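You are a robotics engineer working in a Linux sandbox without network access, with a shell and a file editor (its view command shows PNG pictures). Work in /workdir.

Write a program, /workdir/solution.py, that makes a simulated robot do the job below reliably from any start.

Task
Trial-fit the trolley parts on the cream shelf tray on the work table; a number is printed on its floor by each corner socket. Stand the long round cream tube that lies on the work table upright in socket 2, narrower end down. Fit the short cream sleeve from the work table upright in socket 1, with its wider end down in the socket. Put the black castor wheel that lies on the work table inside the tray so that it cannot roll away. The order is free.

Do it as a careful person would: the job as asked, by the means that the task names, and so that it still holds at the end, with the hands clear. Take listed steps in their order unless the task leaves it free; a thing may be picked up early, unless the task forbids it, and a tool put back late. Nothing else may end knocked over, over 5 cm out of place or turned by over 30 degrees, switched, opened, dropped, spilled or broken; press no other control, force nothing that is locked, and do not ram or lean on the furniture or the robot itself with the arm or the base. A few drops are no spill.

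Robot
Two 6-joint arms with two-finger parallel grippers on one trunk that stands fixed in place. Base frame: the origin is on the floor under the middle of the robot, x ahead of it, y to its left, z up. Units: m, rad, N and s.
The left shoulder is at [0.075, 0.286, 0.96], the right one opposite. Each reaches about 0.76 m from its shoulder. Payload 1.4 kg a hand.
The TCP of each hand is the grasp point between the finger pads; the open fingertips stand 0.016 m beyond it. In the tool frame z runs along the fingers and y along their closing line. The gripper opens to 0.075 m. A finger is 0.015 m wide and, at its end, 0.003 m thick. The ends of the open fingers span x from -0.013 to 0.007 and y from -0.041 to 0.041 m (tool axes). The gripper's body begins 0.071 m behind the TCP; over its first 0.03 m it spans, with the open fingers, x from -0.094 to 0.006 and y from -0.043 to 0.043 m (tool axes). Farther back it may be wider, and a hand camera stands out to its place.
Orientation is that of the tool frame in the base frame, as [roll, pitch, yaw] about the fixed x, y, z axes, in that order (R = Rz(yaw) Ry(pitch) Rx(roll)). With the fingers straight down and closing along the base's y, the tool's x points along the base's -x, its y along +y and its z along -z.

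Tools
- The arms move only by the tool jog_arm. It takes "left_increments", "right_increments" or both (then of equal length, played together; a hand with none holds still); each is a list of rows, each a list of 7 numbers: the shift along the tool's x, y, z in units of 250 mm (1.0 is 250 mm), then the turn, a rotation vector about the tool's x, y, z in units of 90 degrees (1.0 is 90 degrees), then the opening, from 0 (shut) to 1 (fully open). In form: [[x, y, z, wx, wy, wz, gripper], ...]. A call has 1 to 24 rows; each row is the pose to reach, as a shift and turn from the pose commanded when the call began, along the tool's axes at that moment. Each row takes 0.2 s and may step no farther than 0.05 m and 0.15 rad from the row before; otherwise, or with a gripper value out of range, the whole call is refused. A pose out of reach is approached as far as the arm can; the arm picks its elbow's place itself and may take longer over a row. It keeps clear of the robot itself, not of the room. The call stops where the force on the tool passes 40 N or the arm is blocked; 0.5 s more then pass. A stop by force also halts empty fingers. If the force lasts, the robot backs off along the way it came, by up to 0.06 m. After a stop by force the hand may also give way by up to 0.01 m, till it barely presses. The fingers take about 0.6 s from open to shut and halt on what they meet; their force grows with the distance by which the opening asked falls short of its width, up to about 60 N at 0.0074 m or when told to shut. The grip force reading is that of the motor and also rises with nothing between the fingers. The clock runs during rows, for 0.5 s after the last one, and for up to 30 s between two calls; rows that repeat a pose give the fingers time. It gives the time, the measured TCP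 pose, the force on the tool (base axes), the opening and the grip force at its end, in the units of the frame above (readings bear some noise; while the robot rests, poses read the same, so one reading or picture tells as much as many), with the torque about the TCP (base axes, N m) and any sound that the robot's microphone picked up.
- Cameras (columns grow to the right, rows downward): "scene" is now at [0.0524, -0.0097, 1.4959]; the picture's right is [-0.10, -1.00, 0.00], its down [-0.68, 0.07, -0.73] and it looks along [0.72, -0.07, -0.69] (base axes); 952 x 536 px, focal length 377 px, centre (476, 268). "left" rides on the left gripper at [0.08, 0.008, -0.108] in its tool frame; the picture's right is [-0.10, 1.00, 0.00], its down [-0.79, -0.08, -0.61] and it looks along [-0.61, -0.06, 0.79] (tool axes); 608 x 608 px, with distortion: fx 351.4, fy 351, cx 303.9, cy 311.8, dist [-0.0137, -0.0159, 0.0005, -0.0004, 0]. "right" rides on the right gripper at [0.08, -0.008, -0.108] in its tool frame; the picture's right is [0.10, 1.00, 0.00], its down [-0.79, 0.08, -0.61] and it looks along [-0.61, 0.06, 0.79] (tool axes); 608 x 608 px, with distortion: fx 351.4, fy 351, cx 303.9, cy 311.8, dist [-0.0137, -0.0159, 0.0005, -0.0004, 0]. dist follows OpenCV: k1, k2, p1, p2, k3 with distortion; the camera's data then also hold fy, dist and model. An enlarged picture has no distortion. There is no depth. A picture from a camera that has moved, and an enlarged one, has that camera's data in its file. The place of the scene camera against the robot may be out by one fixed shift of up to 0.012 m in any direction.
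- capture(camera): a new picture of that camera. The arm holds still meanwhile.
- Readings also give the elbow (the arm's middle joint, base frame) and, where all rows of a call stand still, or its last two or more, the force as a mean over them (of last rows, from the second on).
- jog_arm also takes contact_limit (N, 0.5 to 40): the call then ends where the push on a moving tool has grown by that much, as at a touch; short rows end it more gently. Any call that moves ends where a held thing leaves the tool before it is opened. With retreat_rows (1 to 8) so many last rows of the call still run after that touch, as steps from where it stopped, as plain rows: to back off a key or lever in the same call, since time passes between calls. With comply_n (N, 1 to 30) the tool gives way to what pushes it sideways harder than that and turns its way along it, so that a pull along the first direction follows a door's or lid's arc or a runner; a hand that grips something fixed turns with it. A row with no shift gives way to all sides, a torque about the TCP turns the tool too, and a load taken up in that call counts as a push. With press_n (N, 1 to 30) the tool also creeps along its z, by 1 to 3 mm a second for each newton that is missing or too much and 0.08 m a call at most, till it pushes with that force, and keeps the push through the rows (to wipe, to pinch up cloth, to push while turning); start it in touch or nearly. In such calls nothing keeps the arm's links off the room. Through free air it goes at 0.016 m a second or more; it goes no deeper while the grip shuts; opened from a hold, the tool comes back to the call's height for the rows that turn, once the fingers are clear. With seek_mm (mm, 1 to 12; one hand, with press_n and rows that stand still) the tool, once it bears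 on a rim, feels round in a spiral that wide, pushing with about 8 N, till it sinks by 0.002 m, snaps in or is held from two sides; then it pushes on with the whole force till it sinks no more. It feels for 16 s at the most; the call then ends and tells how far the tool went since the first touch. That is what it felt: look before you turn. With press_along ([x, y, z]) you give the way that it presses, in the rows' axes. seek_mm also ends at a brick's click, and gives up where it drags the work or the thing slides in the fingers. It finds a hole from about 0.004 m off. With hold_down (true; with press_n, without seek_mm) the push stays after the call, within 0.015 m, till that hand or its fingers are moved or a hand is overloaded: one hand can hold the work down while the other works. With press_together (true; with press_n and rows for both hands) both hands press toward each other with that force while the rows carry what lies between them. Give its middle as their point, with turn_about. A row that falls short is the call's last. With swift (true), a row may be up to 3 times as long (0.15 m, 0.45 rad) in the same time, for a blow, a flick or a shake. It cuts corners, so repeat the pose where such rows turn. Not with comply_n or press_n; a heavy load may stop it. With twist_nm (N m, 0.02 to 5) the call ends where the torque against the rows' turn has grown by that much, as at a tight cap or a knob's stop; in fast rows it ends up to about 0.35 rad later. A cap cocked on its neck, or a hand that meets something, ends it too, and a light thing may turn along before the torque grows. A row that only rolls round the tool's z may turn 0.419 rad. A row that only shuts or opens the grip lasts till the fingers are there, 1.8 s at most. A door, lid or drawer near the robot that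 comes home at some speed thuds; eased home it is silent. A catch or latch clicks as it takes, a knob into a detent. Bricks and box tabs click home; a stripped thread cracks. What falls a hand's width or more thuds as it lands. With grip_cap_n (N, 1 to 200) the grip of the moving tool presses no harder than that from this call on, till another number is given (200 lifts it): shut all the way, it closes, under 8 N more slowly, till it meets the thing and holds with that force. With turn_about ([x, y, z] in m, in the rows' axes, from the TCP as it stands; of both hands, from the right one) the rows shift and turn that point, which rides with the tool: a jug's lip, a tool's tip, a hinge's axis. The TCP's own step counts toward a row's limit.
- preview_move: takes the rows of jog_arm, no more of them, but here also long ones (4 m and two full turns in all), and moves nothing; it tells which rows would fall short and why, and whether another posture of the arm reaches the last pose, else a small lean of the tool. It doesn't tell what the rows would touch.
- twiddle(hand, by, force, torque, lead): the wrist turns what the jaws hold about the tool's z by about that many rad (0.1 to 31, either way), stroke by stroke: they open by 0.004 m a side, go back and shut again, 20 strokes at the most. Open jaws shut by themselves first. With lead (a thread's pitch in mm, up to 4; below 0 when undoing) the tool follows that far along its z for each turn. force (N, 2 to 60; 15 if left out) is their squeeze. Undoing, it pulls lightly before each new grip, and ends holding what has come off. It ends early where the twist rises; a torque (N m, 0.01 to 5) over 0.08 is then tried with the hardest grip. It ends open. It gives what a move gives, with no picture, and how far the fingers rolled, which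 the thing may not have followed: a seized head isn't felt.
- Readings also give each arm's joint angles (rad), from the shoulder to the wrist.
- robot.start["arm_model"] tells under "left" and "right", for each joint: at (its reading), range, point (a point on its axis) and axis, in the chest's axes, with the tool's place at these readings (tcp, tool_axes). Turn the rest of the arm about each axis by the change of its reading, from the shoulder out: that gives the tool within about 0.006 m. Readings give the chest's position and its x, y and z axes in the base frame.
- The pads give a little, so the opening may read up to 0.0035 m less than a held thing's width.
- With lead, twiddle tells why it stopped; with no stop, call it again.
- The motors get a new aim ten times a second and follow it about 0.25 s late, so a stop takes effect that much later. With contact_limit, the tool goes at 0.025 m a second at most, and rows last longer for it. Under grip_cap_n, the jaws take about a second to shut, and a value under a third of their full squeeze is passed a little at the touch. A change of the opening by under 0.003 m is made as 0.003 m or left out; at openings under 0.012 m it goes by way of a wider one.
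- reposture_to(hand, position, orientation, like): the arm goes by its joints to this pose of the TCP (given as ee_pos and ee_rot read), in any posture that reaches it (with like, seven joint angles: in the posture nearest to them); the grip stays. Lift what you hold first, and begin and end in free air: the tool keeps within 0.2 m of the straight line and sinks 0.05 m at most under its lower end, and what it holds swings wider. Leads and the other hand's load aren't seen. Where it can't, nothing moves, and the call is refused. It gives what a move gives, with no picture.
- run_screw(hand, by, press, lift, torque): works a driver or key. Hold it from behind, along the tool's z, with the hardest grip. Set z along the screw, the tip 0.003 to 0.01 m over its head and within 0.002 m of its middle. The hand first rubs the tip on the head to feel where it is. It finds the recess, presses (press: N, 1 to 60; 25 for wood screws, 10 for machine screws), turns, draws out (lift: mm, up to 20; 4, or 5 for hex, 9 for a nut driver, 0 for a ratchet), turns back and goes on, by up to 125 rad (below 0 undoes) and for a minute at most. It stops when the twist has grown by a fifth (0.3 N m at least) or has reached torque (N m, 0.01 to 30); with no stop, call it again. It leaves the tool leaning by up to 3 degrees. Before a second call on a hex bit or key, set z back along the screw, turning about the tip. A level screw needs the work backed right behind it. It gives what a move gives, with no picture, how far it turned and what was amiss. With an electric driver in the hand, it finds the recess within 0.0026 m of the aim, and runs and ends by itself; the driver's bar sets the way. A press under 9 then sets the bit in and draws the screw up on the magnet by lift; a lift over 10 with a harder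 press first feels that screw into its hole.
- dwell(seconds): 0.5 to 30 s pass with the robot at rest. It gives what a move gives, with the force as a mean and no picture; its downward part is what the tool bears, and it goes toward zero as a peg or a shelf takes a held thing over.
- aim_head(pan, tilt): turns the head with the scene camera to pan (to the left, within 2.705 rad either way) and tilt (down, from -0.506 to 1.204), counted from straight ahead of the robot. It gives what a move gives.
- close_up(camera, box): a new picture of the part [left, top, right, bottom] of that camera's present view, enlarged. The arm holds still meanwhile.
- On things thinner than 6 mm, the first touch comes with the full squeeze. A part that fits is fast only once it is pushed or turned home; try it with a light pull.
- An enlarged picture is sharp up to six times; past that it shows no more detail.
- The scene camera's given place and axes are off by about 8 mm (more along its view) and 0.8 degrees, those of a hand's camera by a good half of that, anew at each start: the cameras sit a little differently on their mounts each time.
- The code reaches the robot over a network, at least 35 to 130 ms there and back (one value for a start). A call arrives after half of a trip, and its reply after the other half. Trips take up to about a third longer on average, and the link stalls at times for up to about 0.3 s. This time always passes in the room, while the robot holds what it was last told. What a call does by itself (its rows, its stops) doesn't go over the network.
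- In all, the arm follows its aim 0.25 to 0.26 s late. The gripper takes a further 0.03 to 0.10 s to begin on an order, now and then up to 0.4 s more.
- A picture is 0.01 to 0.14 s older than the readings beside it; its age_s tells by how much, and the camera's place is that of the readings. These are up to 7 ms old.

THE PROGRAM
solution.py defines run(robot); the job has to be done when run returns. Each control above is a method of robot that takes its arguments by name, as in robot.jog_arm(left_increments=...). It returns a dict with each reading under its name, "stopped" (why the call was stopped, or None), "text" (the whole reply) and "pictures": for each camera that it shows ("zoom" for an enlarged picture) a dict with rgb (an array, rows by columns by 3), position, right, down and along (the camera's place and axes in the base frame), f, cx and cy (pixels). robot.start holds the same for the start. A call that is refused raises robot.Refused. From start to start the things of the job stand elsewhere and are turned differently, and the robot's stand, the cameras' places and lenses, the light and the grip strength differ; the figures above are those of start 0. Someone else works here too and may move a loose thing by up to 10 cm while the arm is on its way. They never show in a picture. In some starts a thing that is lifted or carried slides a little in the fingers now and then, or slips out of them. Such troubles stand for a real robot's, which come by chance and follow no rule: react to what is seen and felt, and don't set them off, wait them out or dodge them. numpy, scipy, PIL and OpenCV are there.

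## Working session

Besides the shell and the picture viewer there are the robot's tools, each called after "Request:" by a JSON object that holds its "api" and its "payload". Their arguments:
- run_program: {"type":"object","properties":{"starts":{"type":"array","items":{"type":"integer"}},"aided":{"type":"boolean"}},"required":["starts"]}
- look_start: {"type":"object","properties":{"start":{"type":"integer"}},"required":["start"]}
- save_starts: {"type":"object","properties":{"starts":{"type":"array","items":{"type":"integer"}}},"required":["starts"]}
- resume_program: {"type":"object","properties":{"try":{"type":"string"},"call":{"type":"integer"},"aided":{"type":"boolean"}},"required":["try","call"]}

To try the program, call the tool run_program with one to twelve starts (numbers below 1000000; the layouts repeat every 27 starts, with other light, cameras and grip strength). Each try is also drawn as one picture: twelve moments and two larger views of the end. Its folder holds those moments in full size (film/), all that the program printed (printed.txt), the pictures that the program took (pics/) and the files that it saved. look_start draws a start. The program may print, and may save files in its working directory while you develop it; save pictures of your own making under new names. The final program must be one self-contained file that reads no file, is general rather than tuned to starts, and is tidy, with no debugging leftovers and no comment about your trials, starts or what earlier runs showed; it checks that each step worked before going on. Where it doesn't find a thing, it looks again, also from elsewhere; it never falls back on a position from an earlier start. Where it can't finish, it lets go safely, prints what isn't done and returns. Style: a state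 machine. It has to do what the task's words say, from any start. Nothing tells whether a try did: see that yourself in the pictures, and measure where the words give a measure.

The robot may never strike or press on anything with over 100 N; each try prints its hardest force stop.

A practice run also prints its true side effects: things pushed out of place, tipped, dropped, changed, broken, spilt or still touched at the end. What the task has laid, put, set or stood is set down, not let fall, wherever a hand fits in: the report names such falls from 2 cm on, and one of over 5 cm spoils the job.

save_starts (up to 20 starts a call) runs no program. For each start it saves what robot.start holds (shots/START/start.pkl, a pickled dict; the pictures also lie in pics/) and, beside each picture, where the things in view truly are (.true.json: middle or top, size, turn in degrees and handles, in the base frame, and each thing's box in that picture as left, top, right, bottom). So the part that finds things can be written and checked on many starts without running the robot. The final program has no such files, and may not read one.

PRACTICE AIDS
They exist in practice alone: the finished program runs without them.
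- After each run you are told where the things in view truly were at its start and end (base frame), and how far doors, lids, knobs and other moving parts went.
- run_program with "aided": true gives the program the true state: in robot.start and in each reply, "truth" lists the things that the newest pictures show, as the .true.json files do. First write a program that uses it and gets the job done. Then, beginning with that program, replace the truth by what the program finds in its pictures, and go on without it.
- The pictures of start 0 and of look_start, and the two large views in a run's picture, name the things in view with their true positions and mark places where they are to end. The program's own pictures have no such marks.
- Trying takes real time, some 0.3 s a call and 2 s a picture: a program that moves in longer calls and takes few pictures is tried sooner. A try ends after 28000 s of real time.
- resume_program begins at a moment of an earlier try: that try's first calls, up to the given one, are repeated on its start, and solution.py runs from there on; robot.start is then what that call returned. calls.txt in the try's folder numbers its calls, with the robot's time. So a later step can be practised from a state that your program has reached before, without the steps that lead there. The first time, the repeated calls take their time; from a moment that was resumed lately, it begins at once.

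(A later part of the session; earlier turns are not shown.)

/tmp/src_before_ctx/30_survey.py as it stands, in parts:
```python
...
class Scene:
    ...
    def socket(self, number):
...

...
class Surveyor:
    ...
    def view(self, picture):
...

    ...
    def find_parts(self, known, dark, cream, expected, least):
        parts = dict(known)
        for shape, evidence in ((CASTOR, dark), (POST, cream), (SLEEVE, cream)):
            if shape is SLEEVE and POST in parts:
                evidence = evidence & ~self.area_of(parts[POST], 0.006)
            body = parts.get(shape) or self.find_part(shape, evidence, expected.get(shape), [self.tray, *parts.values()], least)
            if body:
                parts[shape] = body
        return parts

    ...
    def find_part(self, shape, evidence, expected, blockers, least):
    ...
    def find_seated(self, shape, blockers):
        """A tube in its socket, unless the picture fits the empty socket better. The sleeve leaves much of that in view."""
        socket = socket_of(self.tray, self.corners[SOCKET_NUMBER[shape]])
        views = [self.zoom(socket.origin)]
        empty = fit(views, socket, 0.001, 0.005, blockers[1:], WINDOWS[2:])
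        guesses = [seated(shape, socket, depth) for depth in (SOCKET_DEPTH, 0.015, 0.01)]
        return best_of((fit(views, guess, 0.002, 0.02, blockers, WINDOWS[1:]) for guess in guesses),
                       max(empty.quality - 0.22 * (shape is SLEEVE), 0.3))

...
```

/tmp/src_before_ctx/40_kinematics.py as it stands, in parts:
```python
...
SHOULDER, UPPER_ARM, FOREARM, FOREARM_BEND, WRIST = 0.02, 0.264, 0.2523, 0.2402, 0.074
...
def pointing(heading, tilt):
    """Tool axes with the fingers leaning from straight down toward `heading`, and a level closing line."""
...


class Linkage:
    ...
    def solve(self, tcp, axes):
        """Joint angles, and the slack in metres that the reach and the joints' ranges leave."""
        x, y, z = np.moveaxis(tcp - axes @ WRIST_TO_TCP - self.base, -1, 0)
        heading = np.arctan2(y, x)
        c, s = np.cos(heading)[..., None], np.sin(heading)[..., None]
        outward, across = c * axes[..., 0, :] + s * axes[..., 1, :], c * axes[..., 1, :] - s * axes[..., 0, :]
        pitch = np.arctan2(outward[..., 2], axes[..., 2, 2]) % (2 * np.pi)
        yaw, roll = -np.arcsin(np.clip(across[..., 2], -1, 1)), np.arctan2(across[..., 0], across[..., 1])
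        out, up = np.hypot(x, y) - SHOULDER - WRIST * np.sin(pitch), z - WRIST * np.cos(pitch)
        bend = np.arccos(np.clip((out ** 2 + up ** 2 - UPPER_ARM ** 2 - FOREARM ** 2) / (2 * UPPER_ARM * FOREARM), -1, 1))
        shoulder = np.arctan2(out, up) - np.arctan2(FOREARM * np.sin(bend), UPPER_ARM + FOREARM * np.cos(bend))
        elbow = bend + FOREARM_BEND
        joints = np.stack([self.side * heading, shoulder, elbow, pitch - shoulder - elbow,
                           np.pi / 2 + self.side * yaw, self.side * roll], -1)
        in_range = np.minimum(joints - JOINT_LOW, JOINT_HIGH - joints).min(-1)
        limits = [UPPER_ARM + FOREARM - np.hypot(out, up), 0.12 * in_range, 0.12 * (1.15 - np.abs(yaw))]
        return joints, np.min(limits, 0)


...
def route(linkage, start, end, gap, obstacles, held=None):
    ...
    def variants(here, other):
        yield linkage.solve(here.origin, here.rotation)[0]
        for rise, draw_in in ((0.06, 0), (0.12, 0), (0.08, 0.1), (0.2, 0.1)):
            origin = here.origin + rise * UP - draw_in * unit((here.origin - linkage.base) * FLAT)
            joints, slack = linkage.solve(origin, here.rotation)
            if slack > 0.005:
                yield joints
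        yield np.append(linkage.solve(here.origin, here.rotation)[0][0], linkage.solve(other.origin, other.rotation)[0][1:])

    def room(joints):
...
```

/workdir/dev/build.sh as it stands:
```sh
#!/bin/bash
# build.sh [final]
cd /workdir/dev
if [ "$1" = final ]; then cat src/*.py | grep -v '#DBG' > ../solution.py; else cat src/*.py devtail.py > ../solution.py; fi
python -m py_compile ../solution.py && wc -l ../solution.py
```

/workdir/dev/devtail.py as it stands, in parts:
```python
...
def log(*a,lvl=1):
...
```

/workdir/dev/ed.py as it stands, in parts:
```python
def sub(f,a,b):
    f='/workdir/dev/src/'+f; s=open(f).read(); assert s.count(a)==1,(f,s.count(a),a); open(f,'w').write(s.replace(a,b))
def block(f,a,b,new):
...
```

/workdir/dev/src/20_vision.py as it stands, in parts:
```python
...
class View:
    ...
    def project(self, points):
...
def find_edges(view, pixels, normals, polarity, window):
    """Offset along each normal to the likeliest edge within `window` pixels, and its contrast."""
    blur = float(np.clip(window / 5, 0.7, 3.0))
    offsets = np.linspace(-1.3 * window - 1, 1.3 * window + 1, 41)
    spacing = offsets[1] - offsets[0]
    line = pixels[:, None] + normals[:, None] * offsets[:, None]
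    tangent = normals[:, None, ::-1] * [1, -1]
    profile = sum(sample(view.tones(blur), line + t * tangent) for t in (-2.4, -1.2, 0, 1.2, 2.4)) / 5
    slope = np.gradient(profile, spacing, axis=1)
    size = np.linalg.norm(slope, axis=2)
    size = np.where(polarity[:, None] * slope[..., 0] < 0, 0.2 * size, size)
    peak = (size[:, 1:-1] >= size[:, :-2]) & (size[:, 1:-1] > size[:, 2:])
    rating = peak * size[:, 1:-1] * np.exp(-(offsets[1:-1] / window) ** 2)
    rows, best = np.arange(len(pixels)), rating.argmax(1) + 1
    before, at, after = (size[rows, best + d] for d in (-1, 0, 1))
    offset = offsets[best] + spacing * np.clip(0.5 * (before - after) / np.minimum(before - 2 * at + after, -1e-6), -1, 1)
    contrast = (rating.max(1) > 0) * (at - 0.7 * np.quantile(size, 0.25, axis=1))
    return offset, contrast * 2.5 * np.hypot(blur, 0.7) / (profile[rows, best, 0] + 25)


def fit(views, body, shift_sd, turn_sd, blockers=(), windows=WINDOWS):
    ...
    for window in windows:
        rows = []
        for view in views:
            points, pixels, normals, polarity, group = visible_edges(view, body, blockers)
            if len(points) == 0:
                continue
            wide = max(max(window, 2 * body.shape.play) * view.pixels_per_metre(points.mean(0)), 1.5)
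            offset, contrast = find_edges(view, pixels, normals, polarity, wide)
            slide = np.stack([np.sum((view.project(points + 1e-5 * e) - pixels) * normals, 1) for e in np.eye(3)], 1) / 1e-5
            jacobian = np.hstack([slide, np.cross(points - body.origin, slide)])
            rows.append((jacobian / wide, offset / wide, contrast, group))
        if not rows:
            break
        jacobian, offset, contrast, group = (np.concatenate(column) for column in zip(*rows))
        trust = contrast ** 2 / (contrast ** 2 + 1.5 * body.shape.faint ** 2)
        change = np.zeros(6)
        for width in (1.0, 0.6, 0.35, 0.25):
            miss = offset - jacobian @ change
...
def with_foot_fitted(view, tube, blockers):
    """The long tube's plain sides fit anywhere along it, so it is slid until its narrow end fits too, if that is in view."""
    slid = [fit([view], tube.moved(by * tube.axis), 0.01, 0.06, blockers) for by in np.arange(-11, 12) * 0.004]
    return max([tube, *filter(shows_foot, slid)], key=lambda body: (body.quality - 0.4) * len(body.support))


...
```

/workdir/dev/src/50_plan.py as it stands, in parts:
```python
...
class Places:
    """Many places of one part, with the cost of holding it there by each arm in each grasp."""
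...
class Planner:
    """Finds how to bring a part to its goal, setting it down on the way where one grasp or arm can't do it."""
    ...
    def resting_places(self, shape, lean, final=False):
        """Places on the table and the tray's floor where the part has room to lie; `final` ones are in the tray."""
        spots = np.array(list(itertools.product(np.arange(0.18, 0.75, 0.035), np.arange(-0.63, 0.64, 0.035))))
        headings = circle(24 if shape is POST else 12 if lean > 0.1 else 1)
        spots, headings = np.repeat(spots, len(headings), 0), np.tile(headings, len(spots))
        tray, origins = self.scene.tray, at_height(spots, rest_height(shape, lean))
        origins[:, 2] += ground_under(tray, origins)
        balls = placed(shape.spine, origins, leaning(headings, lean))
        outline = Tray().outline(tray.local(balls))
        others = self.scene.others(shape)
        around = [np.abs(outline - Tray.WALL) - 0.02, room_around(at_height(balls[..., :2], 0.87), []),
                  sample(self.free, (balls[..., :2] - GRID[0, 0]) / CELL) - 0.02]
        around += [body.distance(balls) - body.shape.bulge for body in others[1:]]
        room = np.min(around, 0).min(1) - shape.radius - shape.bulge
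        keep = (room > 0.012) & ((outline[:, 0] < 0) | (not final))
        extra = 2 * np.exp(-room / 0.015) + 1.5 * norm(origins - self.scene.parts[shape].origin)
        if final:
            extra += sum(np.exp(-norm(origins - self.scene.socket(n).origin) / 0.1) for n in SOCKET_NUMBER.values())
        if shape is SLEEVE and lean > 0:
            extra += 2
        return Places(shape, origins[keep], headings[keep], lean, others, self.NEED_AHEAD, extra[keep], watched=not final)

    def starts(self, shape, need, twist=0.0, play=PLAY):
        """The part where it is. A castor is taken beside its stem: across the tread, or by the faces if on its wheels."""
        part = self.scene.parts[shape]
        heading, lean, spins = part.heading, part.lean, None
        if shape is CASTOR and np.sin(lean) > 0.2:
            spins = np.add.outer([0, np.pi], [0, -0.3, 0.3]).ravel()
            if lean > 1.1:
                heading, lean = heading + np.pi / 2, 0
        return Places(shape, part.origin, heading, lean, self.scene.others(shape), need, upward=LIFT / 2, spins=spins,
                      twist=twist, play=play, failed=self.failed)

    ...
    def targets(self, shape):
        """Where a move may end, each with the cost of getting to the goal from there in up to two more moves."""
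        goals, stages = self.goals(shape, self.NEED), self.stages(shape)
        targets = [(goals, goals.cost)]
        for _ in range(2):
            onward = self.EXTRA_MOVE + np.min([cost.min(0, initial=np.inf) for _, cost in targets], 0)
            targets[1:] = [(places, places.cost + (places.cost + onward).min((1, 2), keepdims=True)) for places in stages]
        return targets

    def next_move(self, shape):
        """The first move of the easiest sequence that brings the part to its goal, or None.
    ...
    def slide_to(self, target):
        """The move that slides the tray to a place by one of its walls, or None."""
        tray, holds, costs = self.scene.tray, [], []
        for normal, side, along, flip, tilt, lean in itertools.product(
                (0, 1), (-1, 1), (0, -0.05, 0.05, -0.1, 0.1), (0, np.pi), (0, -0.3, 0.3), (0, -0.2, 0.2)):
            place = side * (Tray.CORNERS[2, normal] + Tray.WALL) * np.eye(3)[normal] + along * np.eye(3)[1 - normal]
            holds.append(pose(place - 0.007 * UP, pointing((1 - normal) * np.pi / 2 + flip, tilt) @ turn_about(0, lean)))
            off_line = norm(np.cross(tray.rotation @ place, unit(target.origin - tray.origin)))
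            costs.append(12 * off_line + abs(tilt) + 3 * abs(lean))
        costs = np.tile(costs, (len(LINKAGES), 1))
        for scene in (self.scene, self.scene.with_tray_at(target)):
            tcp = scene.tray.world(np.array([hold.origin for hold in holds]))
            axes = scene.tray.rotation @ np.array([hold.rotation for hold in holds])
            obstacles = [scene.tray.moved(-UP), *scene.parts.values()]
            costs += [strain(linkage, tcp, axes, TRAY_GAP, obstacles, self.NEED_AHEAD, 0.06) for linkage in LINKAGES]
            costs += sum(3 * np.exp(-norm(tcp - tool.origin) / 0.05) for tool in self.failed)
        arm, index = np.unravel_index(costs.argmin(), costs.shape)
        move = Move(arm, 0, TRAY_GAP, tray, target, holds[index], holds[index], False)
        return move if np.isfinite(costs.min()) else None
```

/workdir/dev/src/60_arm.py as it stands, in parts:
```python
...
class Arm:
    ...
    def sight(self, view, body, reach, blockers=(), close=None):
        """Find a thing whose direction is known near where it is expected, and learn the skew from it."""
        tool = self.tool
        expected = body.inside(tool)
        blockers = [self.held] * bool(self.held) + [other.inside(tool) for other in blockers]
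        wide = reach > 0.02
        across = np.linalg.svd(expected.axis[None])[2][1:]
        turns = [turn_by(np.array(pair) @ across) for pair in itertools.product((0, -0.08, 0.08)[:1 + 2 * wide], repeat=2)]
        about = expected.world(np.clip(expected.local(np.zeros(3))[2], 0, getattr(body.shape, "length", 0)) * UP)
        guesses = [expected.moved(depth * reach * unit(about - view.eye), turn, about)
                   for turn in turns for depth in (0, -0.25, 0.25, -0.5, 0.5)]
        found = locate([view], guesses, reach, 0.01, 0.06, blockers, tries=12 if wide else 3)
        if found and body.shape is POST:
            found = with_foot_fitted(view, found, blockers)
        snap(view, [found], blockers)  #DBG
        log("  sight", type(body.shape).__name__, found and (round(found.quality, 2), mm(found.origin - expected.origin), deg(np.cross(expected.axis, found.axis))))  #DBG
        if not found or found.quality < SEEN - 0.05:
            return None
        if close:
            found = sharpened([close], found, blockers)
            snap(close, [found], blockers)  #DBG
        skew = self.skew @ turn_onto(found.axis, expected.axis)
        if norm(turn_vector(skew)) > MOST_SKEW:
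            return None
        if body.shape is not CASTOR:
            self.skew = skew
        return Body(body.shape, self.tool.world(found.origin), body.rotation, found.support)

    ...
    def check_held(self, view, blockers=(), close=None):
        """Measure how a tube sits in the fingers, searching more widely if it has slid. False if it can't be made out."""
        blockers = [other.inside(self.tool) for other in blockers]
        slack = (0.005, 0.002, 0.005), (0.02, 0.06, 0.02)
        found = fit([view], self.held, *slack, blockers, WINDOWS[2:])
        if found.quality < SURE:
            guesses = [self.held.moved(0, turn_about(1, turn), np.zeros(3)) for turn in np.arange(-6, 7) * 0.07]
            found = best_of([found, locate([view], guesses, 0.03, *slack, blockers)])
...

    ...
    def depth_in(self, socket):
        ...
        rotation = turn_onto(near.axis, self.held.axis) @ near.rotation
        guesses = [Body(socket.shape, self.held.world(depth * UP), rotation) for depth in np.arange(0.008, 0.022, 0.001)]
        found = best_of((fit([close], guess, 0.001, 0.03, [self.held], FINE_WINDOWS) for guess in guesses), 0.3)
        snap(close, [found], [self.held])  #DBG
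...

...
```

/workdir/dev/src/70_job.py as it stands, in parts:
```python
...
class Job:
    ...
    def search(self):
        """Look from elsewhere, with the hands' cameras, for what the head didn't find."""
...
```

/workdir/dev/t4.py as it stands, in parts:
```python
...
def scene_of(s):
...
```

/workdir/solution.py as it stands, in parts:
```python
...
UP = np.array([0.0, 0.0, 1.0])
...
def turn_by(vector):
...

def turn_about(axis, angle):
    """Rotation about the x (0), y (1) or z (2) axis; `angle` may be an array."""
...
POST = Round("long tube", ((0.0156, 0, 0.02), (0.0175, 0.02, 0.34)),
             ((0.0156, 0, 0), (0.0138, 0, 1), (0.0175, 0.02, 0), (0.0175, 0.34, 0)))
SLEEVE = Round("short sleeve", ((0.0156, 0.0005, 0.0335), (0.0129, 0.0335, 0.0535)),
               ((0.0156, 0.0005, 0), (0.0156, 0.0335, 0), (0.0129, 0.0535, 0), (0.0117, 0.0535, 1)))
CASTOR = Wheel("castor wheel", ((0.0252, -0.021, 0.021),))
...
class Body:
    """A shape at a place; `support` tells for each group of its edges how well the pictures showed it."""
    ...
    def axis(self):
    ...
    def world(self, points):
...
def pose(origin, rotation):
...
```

```bash
cd /workdir; python3 - <<'EOF'
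import glob,re,numpy as np
rows=[]
for d in sorted(glob.glob('/workdir/runs/0[23]*_*')):
    if int(d.split('/')[-1][:3])<22: continue
    try: L=open(d+'/log.txt').read().split('\n')
    except: continue
    seq=[];shape='';slack=None
    for l in L:
        if ' move ' in l: shape=l.split()[2]
        if '== LINE_UP' in l: seq=[]
        m=re.search(r'hold \[(.*?),',l)
        if m: slack=float(m[1])
        m=re.search(r'miss rtz (\[.*?\]) (\[.*?\])',l)
        if m: seq.append((eval(m[1]),round(np.hypot(*eval(m[2])[:2]),1)))
        m=re.search(r'entered rtz (\[.*?\])',l)
        if m and seq:
            e=eval(m[1]); rows.append((seq[-1][1],d[-13:].ljust(14),shape,slack,seq[-1][0],e,'' if e[2]<-5 else 'RIM')); seq=[]
print(len(rows))
for r in sorted(rows):
    if r[0]<2.5 or r[-1]: print(*r)
EOF
```

```text
94
0.1 /029_start134  short 29.5 [-2.6, -0.8, 9.0] [-0.6, 0.9, -15.7] 
0.1 ns/029_start7  short 28.6 [-2.3, 0.1, 7.6] [0.2, -0.1, -15.8] 
0.1 s/030_start67  short 11.8 [-2.6, 0.1, 7.5] [6.3, 0.4, -2.3] RIM
0.2 ns/023_start7  short 22.0 [-1.2, -0.2, 15.3] [0.4, 0.1, -9.9] 
0.2 s/022_start13  short 16.2 [-1.9, 0.5, 13.1] [-0.9, 0.3, -16.0] 
0.3 s/025_start80  short 35.8 [-1.8, -0.0, 8.8] [-0.9, 0.2, -16.5] 
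0.4 s/023_start24  short 22.3 [-2.2, 0.0, 5.6] [2.9, 0.1, -0.9] RIM
0.5 s/022_start18  long 23.9 [-2.8, -1.1, 7.0] [0.5, 0.2, -7.8] 
0.5 s/025_start63  short 29.6 [-0.6, -0.1, 11.4] [-0.5, -0.6, -11.5] 
0.5 s/029_start13  short 14.8 [-1.8, -0.3, 8.4] [-0.7, -0.9, -15.7] 
0.6 /030_start107  short 31.3 [-1.8, 0.3, 9.6] [-1.0, 0.6, -16.3] 
0.6 s/024_start80  short 27.3 [-1.8, -0.4, 11.9] [0.9, 0.0, -2.2] RIM
0.7 s/029_start24  short 25.5 [-3.8, 0.4, 6.5] [-0.2, 0.3, -14.6] 
0.9 /027_start110  short 30.9 [-0.9, 0.3, 12.2] [-1.0, -0.4, -16.1] 
1.0 s/023_start24  short 22.6 [1.8, 2.6, 27.2] [-1.0, 0.6, -16.4] 
1.2 s/024_start80  short 26.2 [0.9, 0.1, 13.7] [0.3, -0.2, -4.7] RIM
1.3 s/023_start10  short 14.7 [-3.2, 0.4, 3.2] [-1.2, -0.3, -14.3] 
1.5 /029_start134  long 32.4 [-4.0, 0.9, 6.5] [-0.2, -0.4, -14.9] 
1.5 s/030_start61  short 35.6 [-2.1, 0.7, 7.8] [-0.5, 1.3, -15.3] 
2.2 s/024_start63  short 37.6 [-0.8, -0.4, 8.9] [-0.9, -0.0, -16.6] 
2.3 s/022_start16  short 22.3 [-2.7, -0.5, 7.4] [-0.9, 0.2, -15.3] 
2.3 s/030_start99  short 31.4 [-1.6, -0.9, 10.1] [-1.0, 0.8, -16.1] 
2.4 s/022_start13  short 24.5 [-4.8, -1.4, 3.7] [6.3, 0.6, 0.0] RIM
2.4 s/029_start71  short 26.7 [-0.9, -0.8, 11.3] [-0.3, 1.4, -16.6] 
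2.4 s/030_start98  short 30.9 [-1.3, -0.1, 9.2] [-0.5, 0.4, -16.3] 
3.2 s/024_start71  short 33.4 [-2.4, -1.0, 8.1] [6.4, -0.2, -0.4] RIM
3.3 s/024_start71  short 34.0 [-4.3, 0.2, 7.2] [4.8, 0.7, -0.3] RIM
3.5 s/029_start10  short 29.9 [-4.5, -0.9, 5.0] [10.0, -0.3, 0.3] RIM
3.7 s/024_start35  short 59.6 [-4.0, -0.7, 3.0] [8.0, -0.5, -0.8] RIM
```

```bash
cd /workdir; dev/build.sh final; python3 -m pyflakes solution.py 2>&1 | head -3; python3 - <<'EOF'
import ast,re,collections
src=open('/workdir/solution.py').read()
t=ast.parse(src)
words=collections.Counter(re.findall(r'[A-Za-z_]\w*',src))
names=set()
for n in ast.walk(t):
    if isinstance(n,(ast.FunctionDef,ast.ClassDef)): names.add(n.name)
    if isinstance(n,ast.Name) and isinstance(n.ctx,ast.Store): names.add(n.id)
    if isinstance(n,ast.Attribute) and isinstance(n.ctx,ast.Store): names.add(n.attr)
    if isinstance(n,ast.alias): names.add(n.asname or n.name)
    if isinstance(n,ast.arg): names.add(n.arg)
print('once:',sorted(n for n in names if words[n]==1))
# unused locals / args
for f in ast.walk(t):
    if isinstance(f,ast.FunctionDef):
        st={n.id for n in ast.walk(f) if isinstance(n,ast.Name) and isinstance(n.ctx,ast.Store)}|{a.arg for a in f.args.args}
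        ld={n.id for n in ast.walk(f) if isinstance(n,ast.Name) and isinstance(n.ctx,ast.Load)}|{n.target.id for n in ast.walk(f) if isinstance(n,ast.AugAssign) and isinstance(n.target,ast.Name)}
        u=st-ld-{'self','_'}
        if u: print(f.name,u)
for i,l in enumerate(src.split('\n'),1):
    if len(l)>120: print(i,len(l),l.strip()[:100])
EOF
grep -n "log(\|snap(\|truth\|open(\|DBG" solution.py; grep -n -B3 -A1 "^# ------" solution.py | head -60
```

```text
1880 ../solution.py
python3.13: No module named pyflakes
once: ['carry_to_socket', 'choose', 'enter', 'finish', 'line_up', 'push_home', 'recover', 'release', 'set_down', 'slide_tray']
edges {'eye'}
edges {'eye'}
477 122 offset = offsets[best] + spacing * np.clip(0.5 * (before - after) / np.minimum(before - 2 * at + aft
494 124 slide = np.stack([np.sum((view.project(points + 1e-5 * e) - pixels) * normals, 1) for e in np.eye(3)
525 125 """The long tube's plain sides fit anywhere along it, so it is slid until its narrow end fits too, i
705 128 body = parts.get(shape) or self.find_part(shape, evidence, expected.get(shape), [self.tray, *parts.v
786 124 """A tube in its socket, unless the picture fits the empty socket better. The sleeve leaves much of 
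931 122 bend = np.arccos(np.clip((out ** 2 + up ** 2 - UPPER_ARM ** 2 - FOREARM ** 2) / (2 * UPPER_ARM * FOR
973 124 yield np.append(linkage.solve(here.origin, here.rotation)[0][0], linkage.solve(other.origin, other.r
1145 122 return Places(shape, origins[keep], headings[keep], lean, others, self.NEED_AHEAD, extra[keep], watc
1148 122 """The part where it is. A castor is taken beside its stem: across the tread, or by the faces if on 
1184 122 targets[1:] = [(places, places.cost + (places.cost + onward).min((1, 2), keepdims=True)) for places 
1252 121 holds.append(pose(place - 0.007 * UP, pointing((1 - normal) * np.pi / 2 + flip, tilt) @ turn_about(0
1441 123 turns = [turn_by(np.array(pair) @ across) for pair in itertools.product((0, -0.08, 0.08)[:1 + 2 * wi
1470 122 """Measure how a tube sits in the fingers, searching more widely if it has slid. False if it can't b
1502 121 guesses = [Body(socket.shape, self.held.world(depth * UP), rotation) for depth in np.arange(0.008, 0
614:        logs = np.log(sample(cv2.GaussianBlur(view.rgb, (0, 0), 0.6), view.project(points)) + 6)
64-    return np.arange(count) * 2 * np.pi / count
65-
66-
67:# ---------------------------------------------------------------- shapes of the things
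68-
--
286-    return max(radius * np.sin(lean) - height * np.cos(lean) for radius, *ends in shape.barrels for height in ends)
287-
288-
289:# ---------------------------------------------------------------- pictures and edge fitting
290-
--
541-    return best
542-
543-
544:# ---------------------------------------------------------------- the survey with the head camera
545-
--
857-                for body in matches]
858-
859-
860:# ---------------------------------------------------------------- the arms' geometry
861-
--
1000-    return None if best is None else linkage.poses(best)
1001-
1002-
1003:# ---------------------------------------------------------------- planning
1004-
--
1264-        return move if np.isfinite(costs.min()) else None
1265-
1266-
1267:# ---------------------------------------------------------------- moving and looking with one arm
1268-
--
1511-        return pose(target.origin - axes @ self.held.origin, axes)
1512-
1513-
1514:# ---------------------------------------------------------------- the job
1515-
```

```bash
cd /workdir/dev; cat > /tmp/e2.py <<'EOF'
import sys; sys.path.insert(0,'/workdir/dev')
from ed import *
sub('20_vision.py','''    offset = offsets[best] + spacing * np.clip(0.5 * (before - after) / np.minimum(before - 2 * at + after, -1e-6), -1, 1)
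''','''    vertex = 0.5 * (before - after) / np.minimum(before - 2 * at + after, -1e-6)
    offset = offsets[best] + spacing * np.clip(vertex, -1, 1)
''')
sub('20_vision.py','''            slide = np.stack([np.sum((view.project(points + 1e-5 * e) - pixels) * normals, 1) for e in np.eye(3)], 1) / 1e-5
''','''            nudged = view.project(points[:, None] + 1e-5 * np.eye(3))
            slide = np.sum((nudged - pixels[:, None]) * normals[:, None], -1) / 1e-5
''')
sub('20_vision.py','''    """The long tube's plain sides fit anywhere along it, so it is slid until its narrow end fits too, if that is in view."""''',
'''    """The long tube's plain sides fit anywhere along it, so it is slid until its narrow end, if in view, fits too."""''')
sub('30_survey.py','''            body = parts.get(shape) or self.find_part(shape, evidence, expected.get(shape), [self.tray, *parts.values()], least)
''','''            blockers = [self.tray, *parts.values()]
            body = parts.get(shape) or self.find_part(shape, evidence, expected.get(shape), blockers, least)
''')
sub('30_survey.py','''        """A tube in its socket, unless the picture fits the empty socket better. The sleeve leaves much of that in view."""''',
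'''        """A tube in its socket, unless the empty socket fits better. The sleeve leaves much of that in view."""''')
sub('40_kinematics.py','''        bend = np.arccos(np.clip((out ** 2 + up ** 2 - UPPER_ARM ** 2 - FOREARM ** 2) / (2 * UPPER_ARM * FOREARM), -1, 1))
''','''        stretch = (out ** 2 + up ** 2 - UPPER_ARM ** 2 - FOREARM ** 2) / (2 * UPPER_ARM * FOREARM)
        bend = np.arccos(np.clip(stretch, -1, 1))
''')
sub('40_kinematics.py','''        yield linkage.solve(here.origin, here.rotation)[0]
''','''        own = linkage.solve(here.origin, here.rotation)[0]
        yield own
''')
sub('40_kinematics.py','''        yield np.append(linkage.solve(here.origin, here.rotation)[0][0], linkage.solve(other.origin, other.rotation)[0][1:])
''','''        yield np.append(own[0], linkage.solve(other.origin, other.rotation)[0][1:])
''')
sub('50_plan.py','''        return Places(shape, origins[keep], headings[keep], lean, others, self.NEED_AHEAD, extra[keep], watched=not final)
''','''        return Places(shape, origins[keep], headings[keep], lean, others, self.NEED_AHEAD, extra[keep],
                      watched=not final)
''')
sub('50_plan.py','''        """The part where it is. A castor is taken beside its stem: across the tread, or by the faces if on its wheels."""''',
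'''        """The part where it is. The castor is taken beside its stem: by the tread, or by the faces if on its wheels."""''')
sub('50_plan.py','''            targets[1:] = [(places, places.cost + (places.cost + onward).min((1, 2), keepdims=True)) for places in stages]
''','''            targets[1:] = [(stage, stage.cost + (stage.cost + onward).min((1, 2), keepdims=True)) for stage in stages]
''')
sub('50_plan.py','''            holds.append(pose(place - 0.007 * UP, pointing((1 - normal) * np.pi / 2 + flip, tilt) @ turn_about(0, lean)))
''','''            along_wall = pointing((1 - normal) * np.pi / 2 + flip, tilt)
            holds.append(pose(place - 0.007 * UP, along_wall @ turn_about(0, lean)))
''')
sub('60_arm.py','''        wide = reach > 0.02
        across = np.linalg.svd(expected.axis[None])[2][1:]
        turns = [turn_by(np.array(pair) @ across) for pair in itertools.product((0, -0.08, 0.08)[:1 + 2 * wide], repeat=2)]
''','''        angles, tries = ((0, -0.08, 0.08), 12) if reach > 0.02 else ((0,), 3)
        across = np.linalg.svd(expected.axis[None])[2][1:]
        turns = [turn_by(np.array(pair) @ across) for pair in itertools.product(angles, repeat=2)]
''')
sub('60_arm.py','blockers, tries=12 if wide else 3)','blockers, tries)')
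sub('60_arm.py','''        """Measure how a tube sits in the fingers, searching more widely if it has slid. False if it can't be made out."""''',
'''        """Measure how a tube sits in the fingers, searching widely if it has slid. False if it can't be made out."""''')
sub('60_arm.py','''        guesses = [Body(socket.shape, self.held.world(depth * UP), rotation) for depth in np.arange(0.008, 0.022, 0.001)]
''','''        depths = np.arange(0.008, 0.022, 0.001)
        guesses = [Body(socket.shape, self.held.world(depth * UP), rotation) for depth in depths]
''')
EOF
python3 /tmp/e2.py; ./build.sh final; awk 'length>120' ../solution.py; python3 t20.py; python3 - <<'EOF'
import sys; sys.path.insert(0,'/workdir/dev')
from t4 import *
sc=scene_of(3); sc.bare[:]=False
P=Planner(sc)
for sh in (CASTOR,SLEEVE,POST): print(P.next_move(sh) is None)
EOF
python3 t4.py 3 7 | cut -c1-200; cat sv.py | head -40
```

```text
1888 ../solution.py
scale 3866.9176905959193 1853.007348945301 0.09087341084465823 1477.1741980668382
246 0.88 {3: 0.71, 6: 0.96, 7: 0.98} [ -4.  -0. -16.] 0.3911314010620117
scale 2512.407385496217 1858.554840011726 0.13986585218168993 1458.1140150166234
264 0.77 {2: 0.24, 3: 0.67, 4: 0.95, 5: 0.88, 6: 0.94, 7: 0.95} [ -5.  -0. -16.] 0.3973984718322754
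True
False
False
3 ca:R0/30>[ .56 -.07]0T(45,46,63) sh:L47/35(62,37,54) lo:R150/105>[ .36 -.31]-90(48,25,49) lo:R64/66(45,61,77) 9s
7 ca:R0/15>[ .43 -.03]0T(47,50,62) TRAY[-.1  . ]0L[.45 .18] sh:L47/35>[.5  .07]0T(54,23,58) sh:R47/54(71,30,62) lo:R150/120>[.25 .11]0T(48,62,85) lo:L64/70(64,39,67) BACKL[.35 .18] 8s
from dbg import *
import os,re
def surveys(run):
    """yields (call number of capture, Surveyor with tray found, zoom pictures)"""
    files=[f for f in sorted(glob.glob(f'/workdir/runs/{run}/pics/*.png')) if not os.path.basename(f).startswith('000')]
    calls=[l.split() for l in open(f'/workdir/runs/{run}/calls.txt')]
    pc=[i+1 for i,c in enumerate(calls) if c[3] in('capture','close_up')]
    S=Surveyor(None)
    for k,f in enumerate(files):
        if not f.endswith('_scene.png'): continue
        zs=[]
        for g in files[k+1:]:
            if not g.endswith('_zoom.png'): break
            zs.append(loadpic(g))
        pic=loadpic(f); S.camera='scene'; S.wide=S.view(pic)
        def zoom(p,zs=zs):
            vs=[S.view(z) for z in zs]; return min(vs,key=lambda v:norm(v.project(p)-v.size/2))
        S.zoom=zoom
        if S.find_tray():
            S.wide=S.view(pic); yield pc[k],pc[k]+len(zs),S
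def logged(run,call):
    L=open(f'/workdir/runs/{run}/log.txt').read().split('\n'); out={}
    for i,l in enumerate(L):
        m=re.match(r'\[(\d+)\] tray',l)
        if m and int(m.group(1))>=call:
            return L[i:i+4]
```

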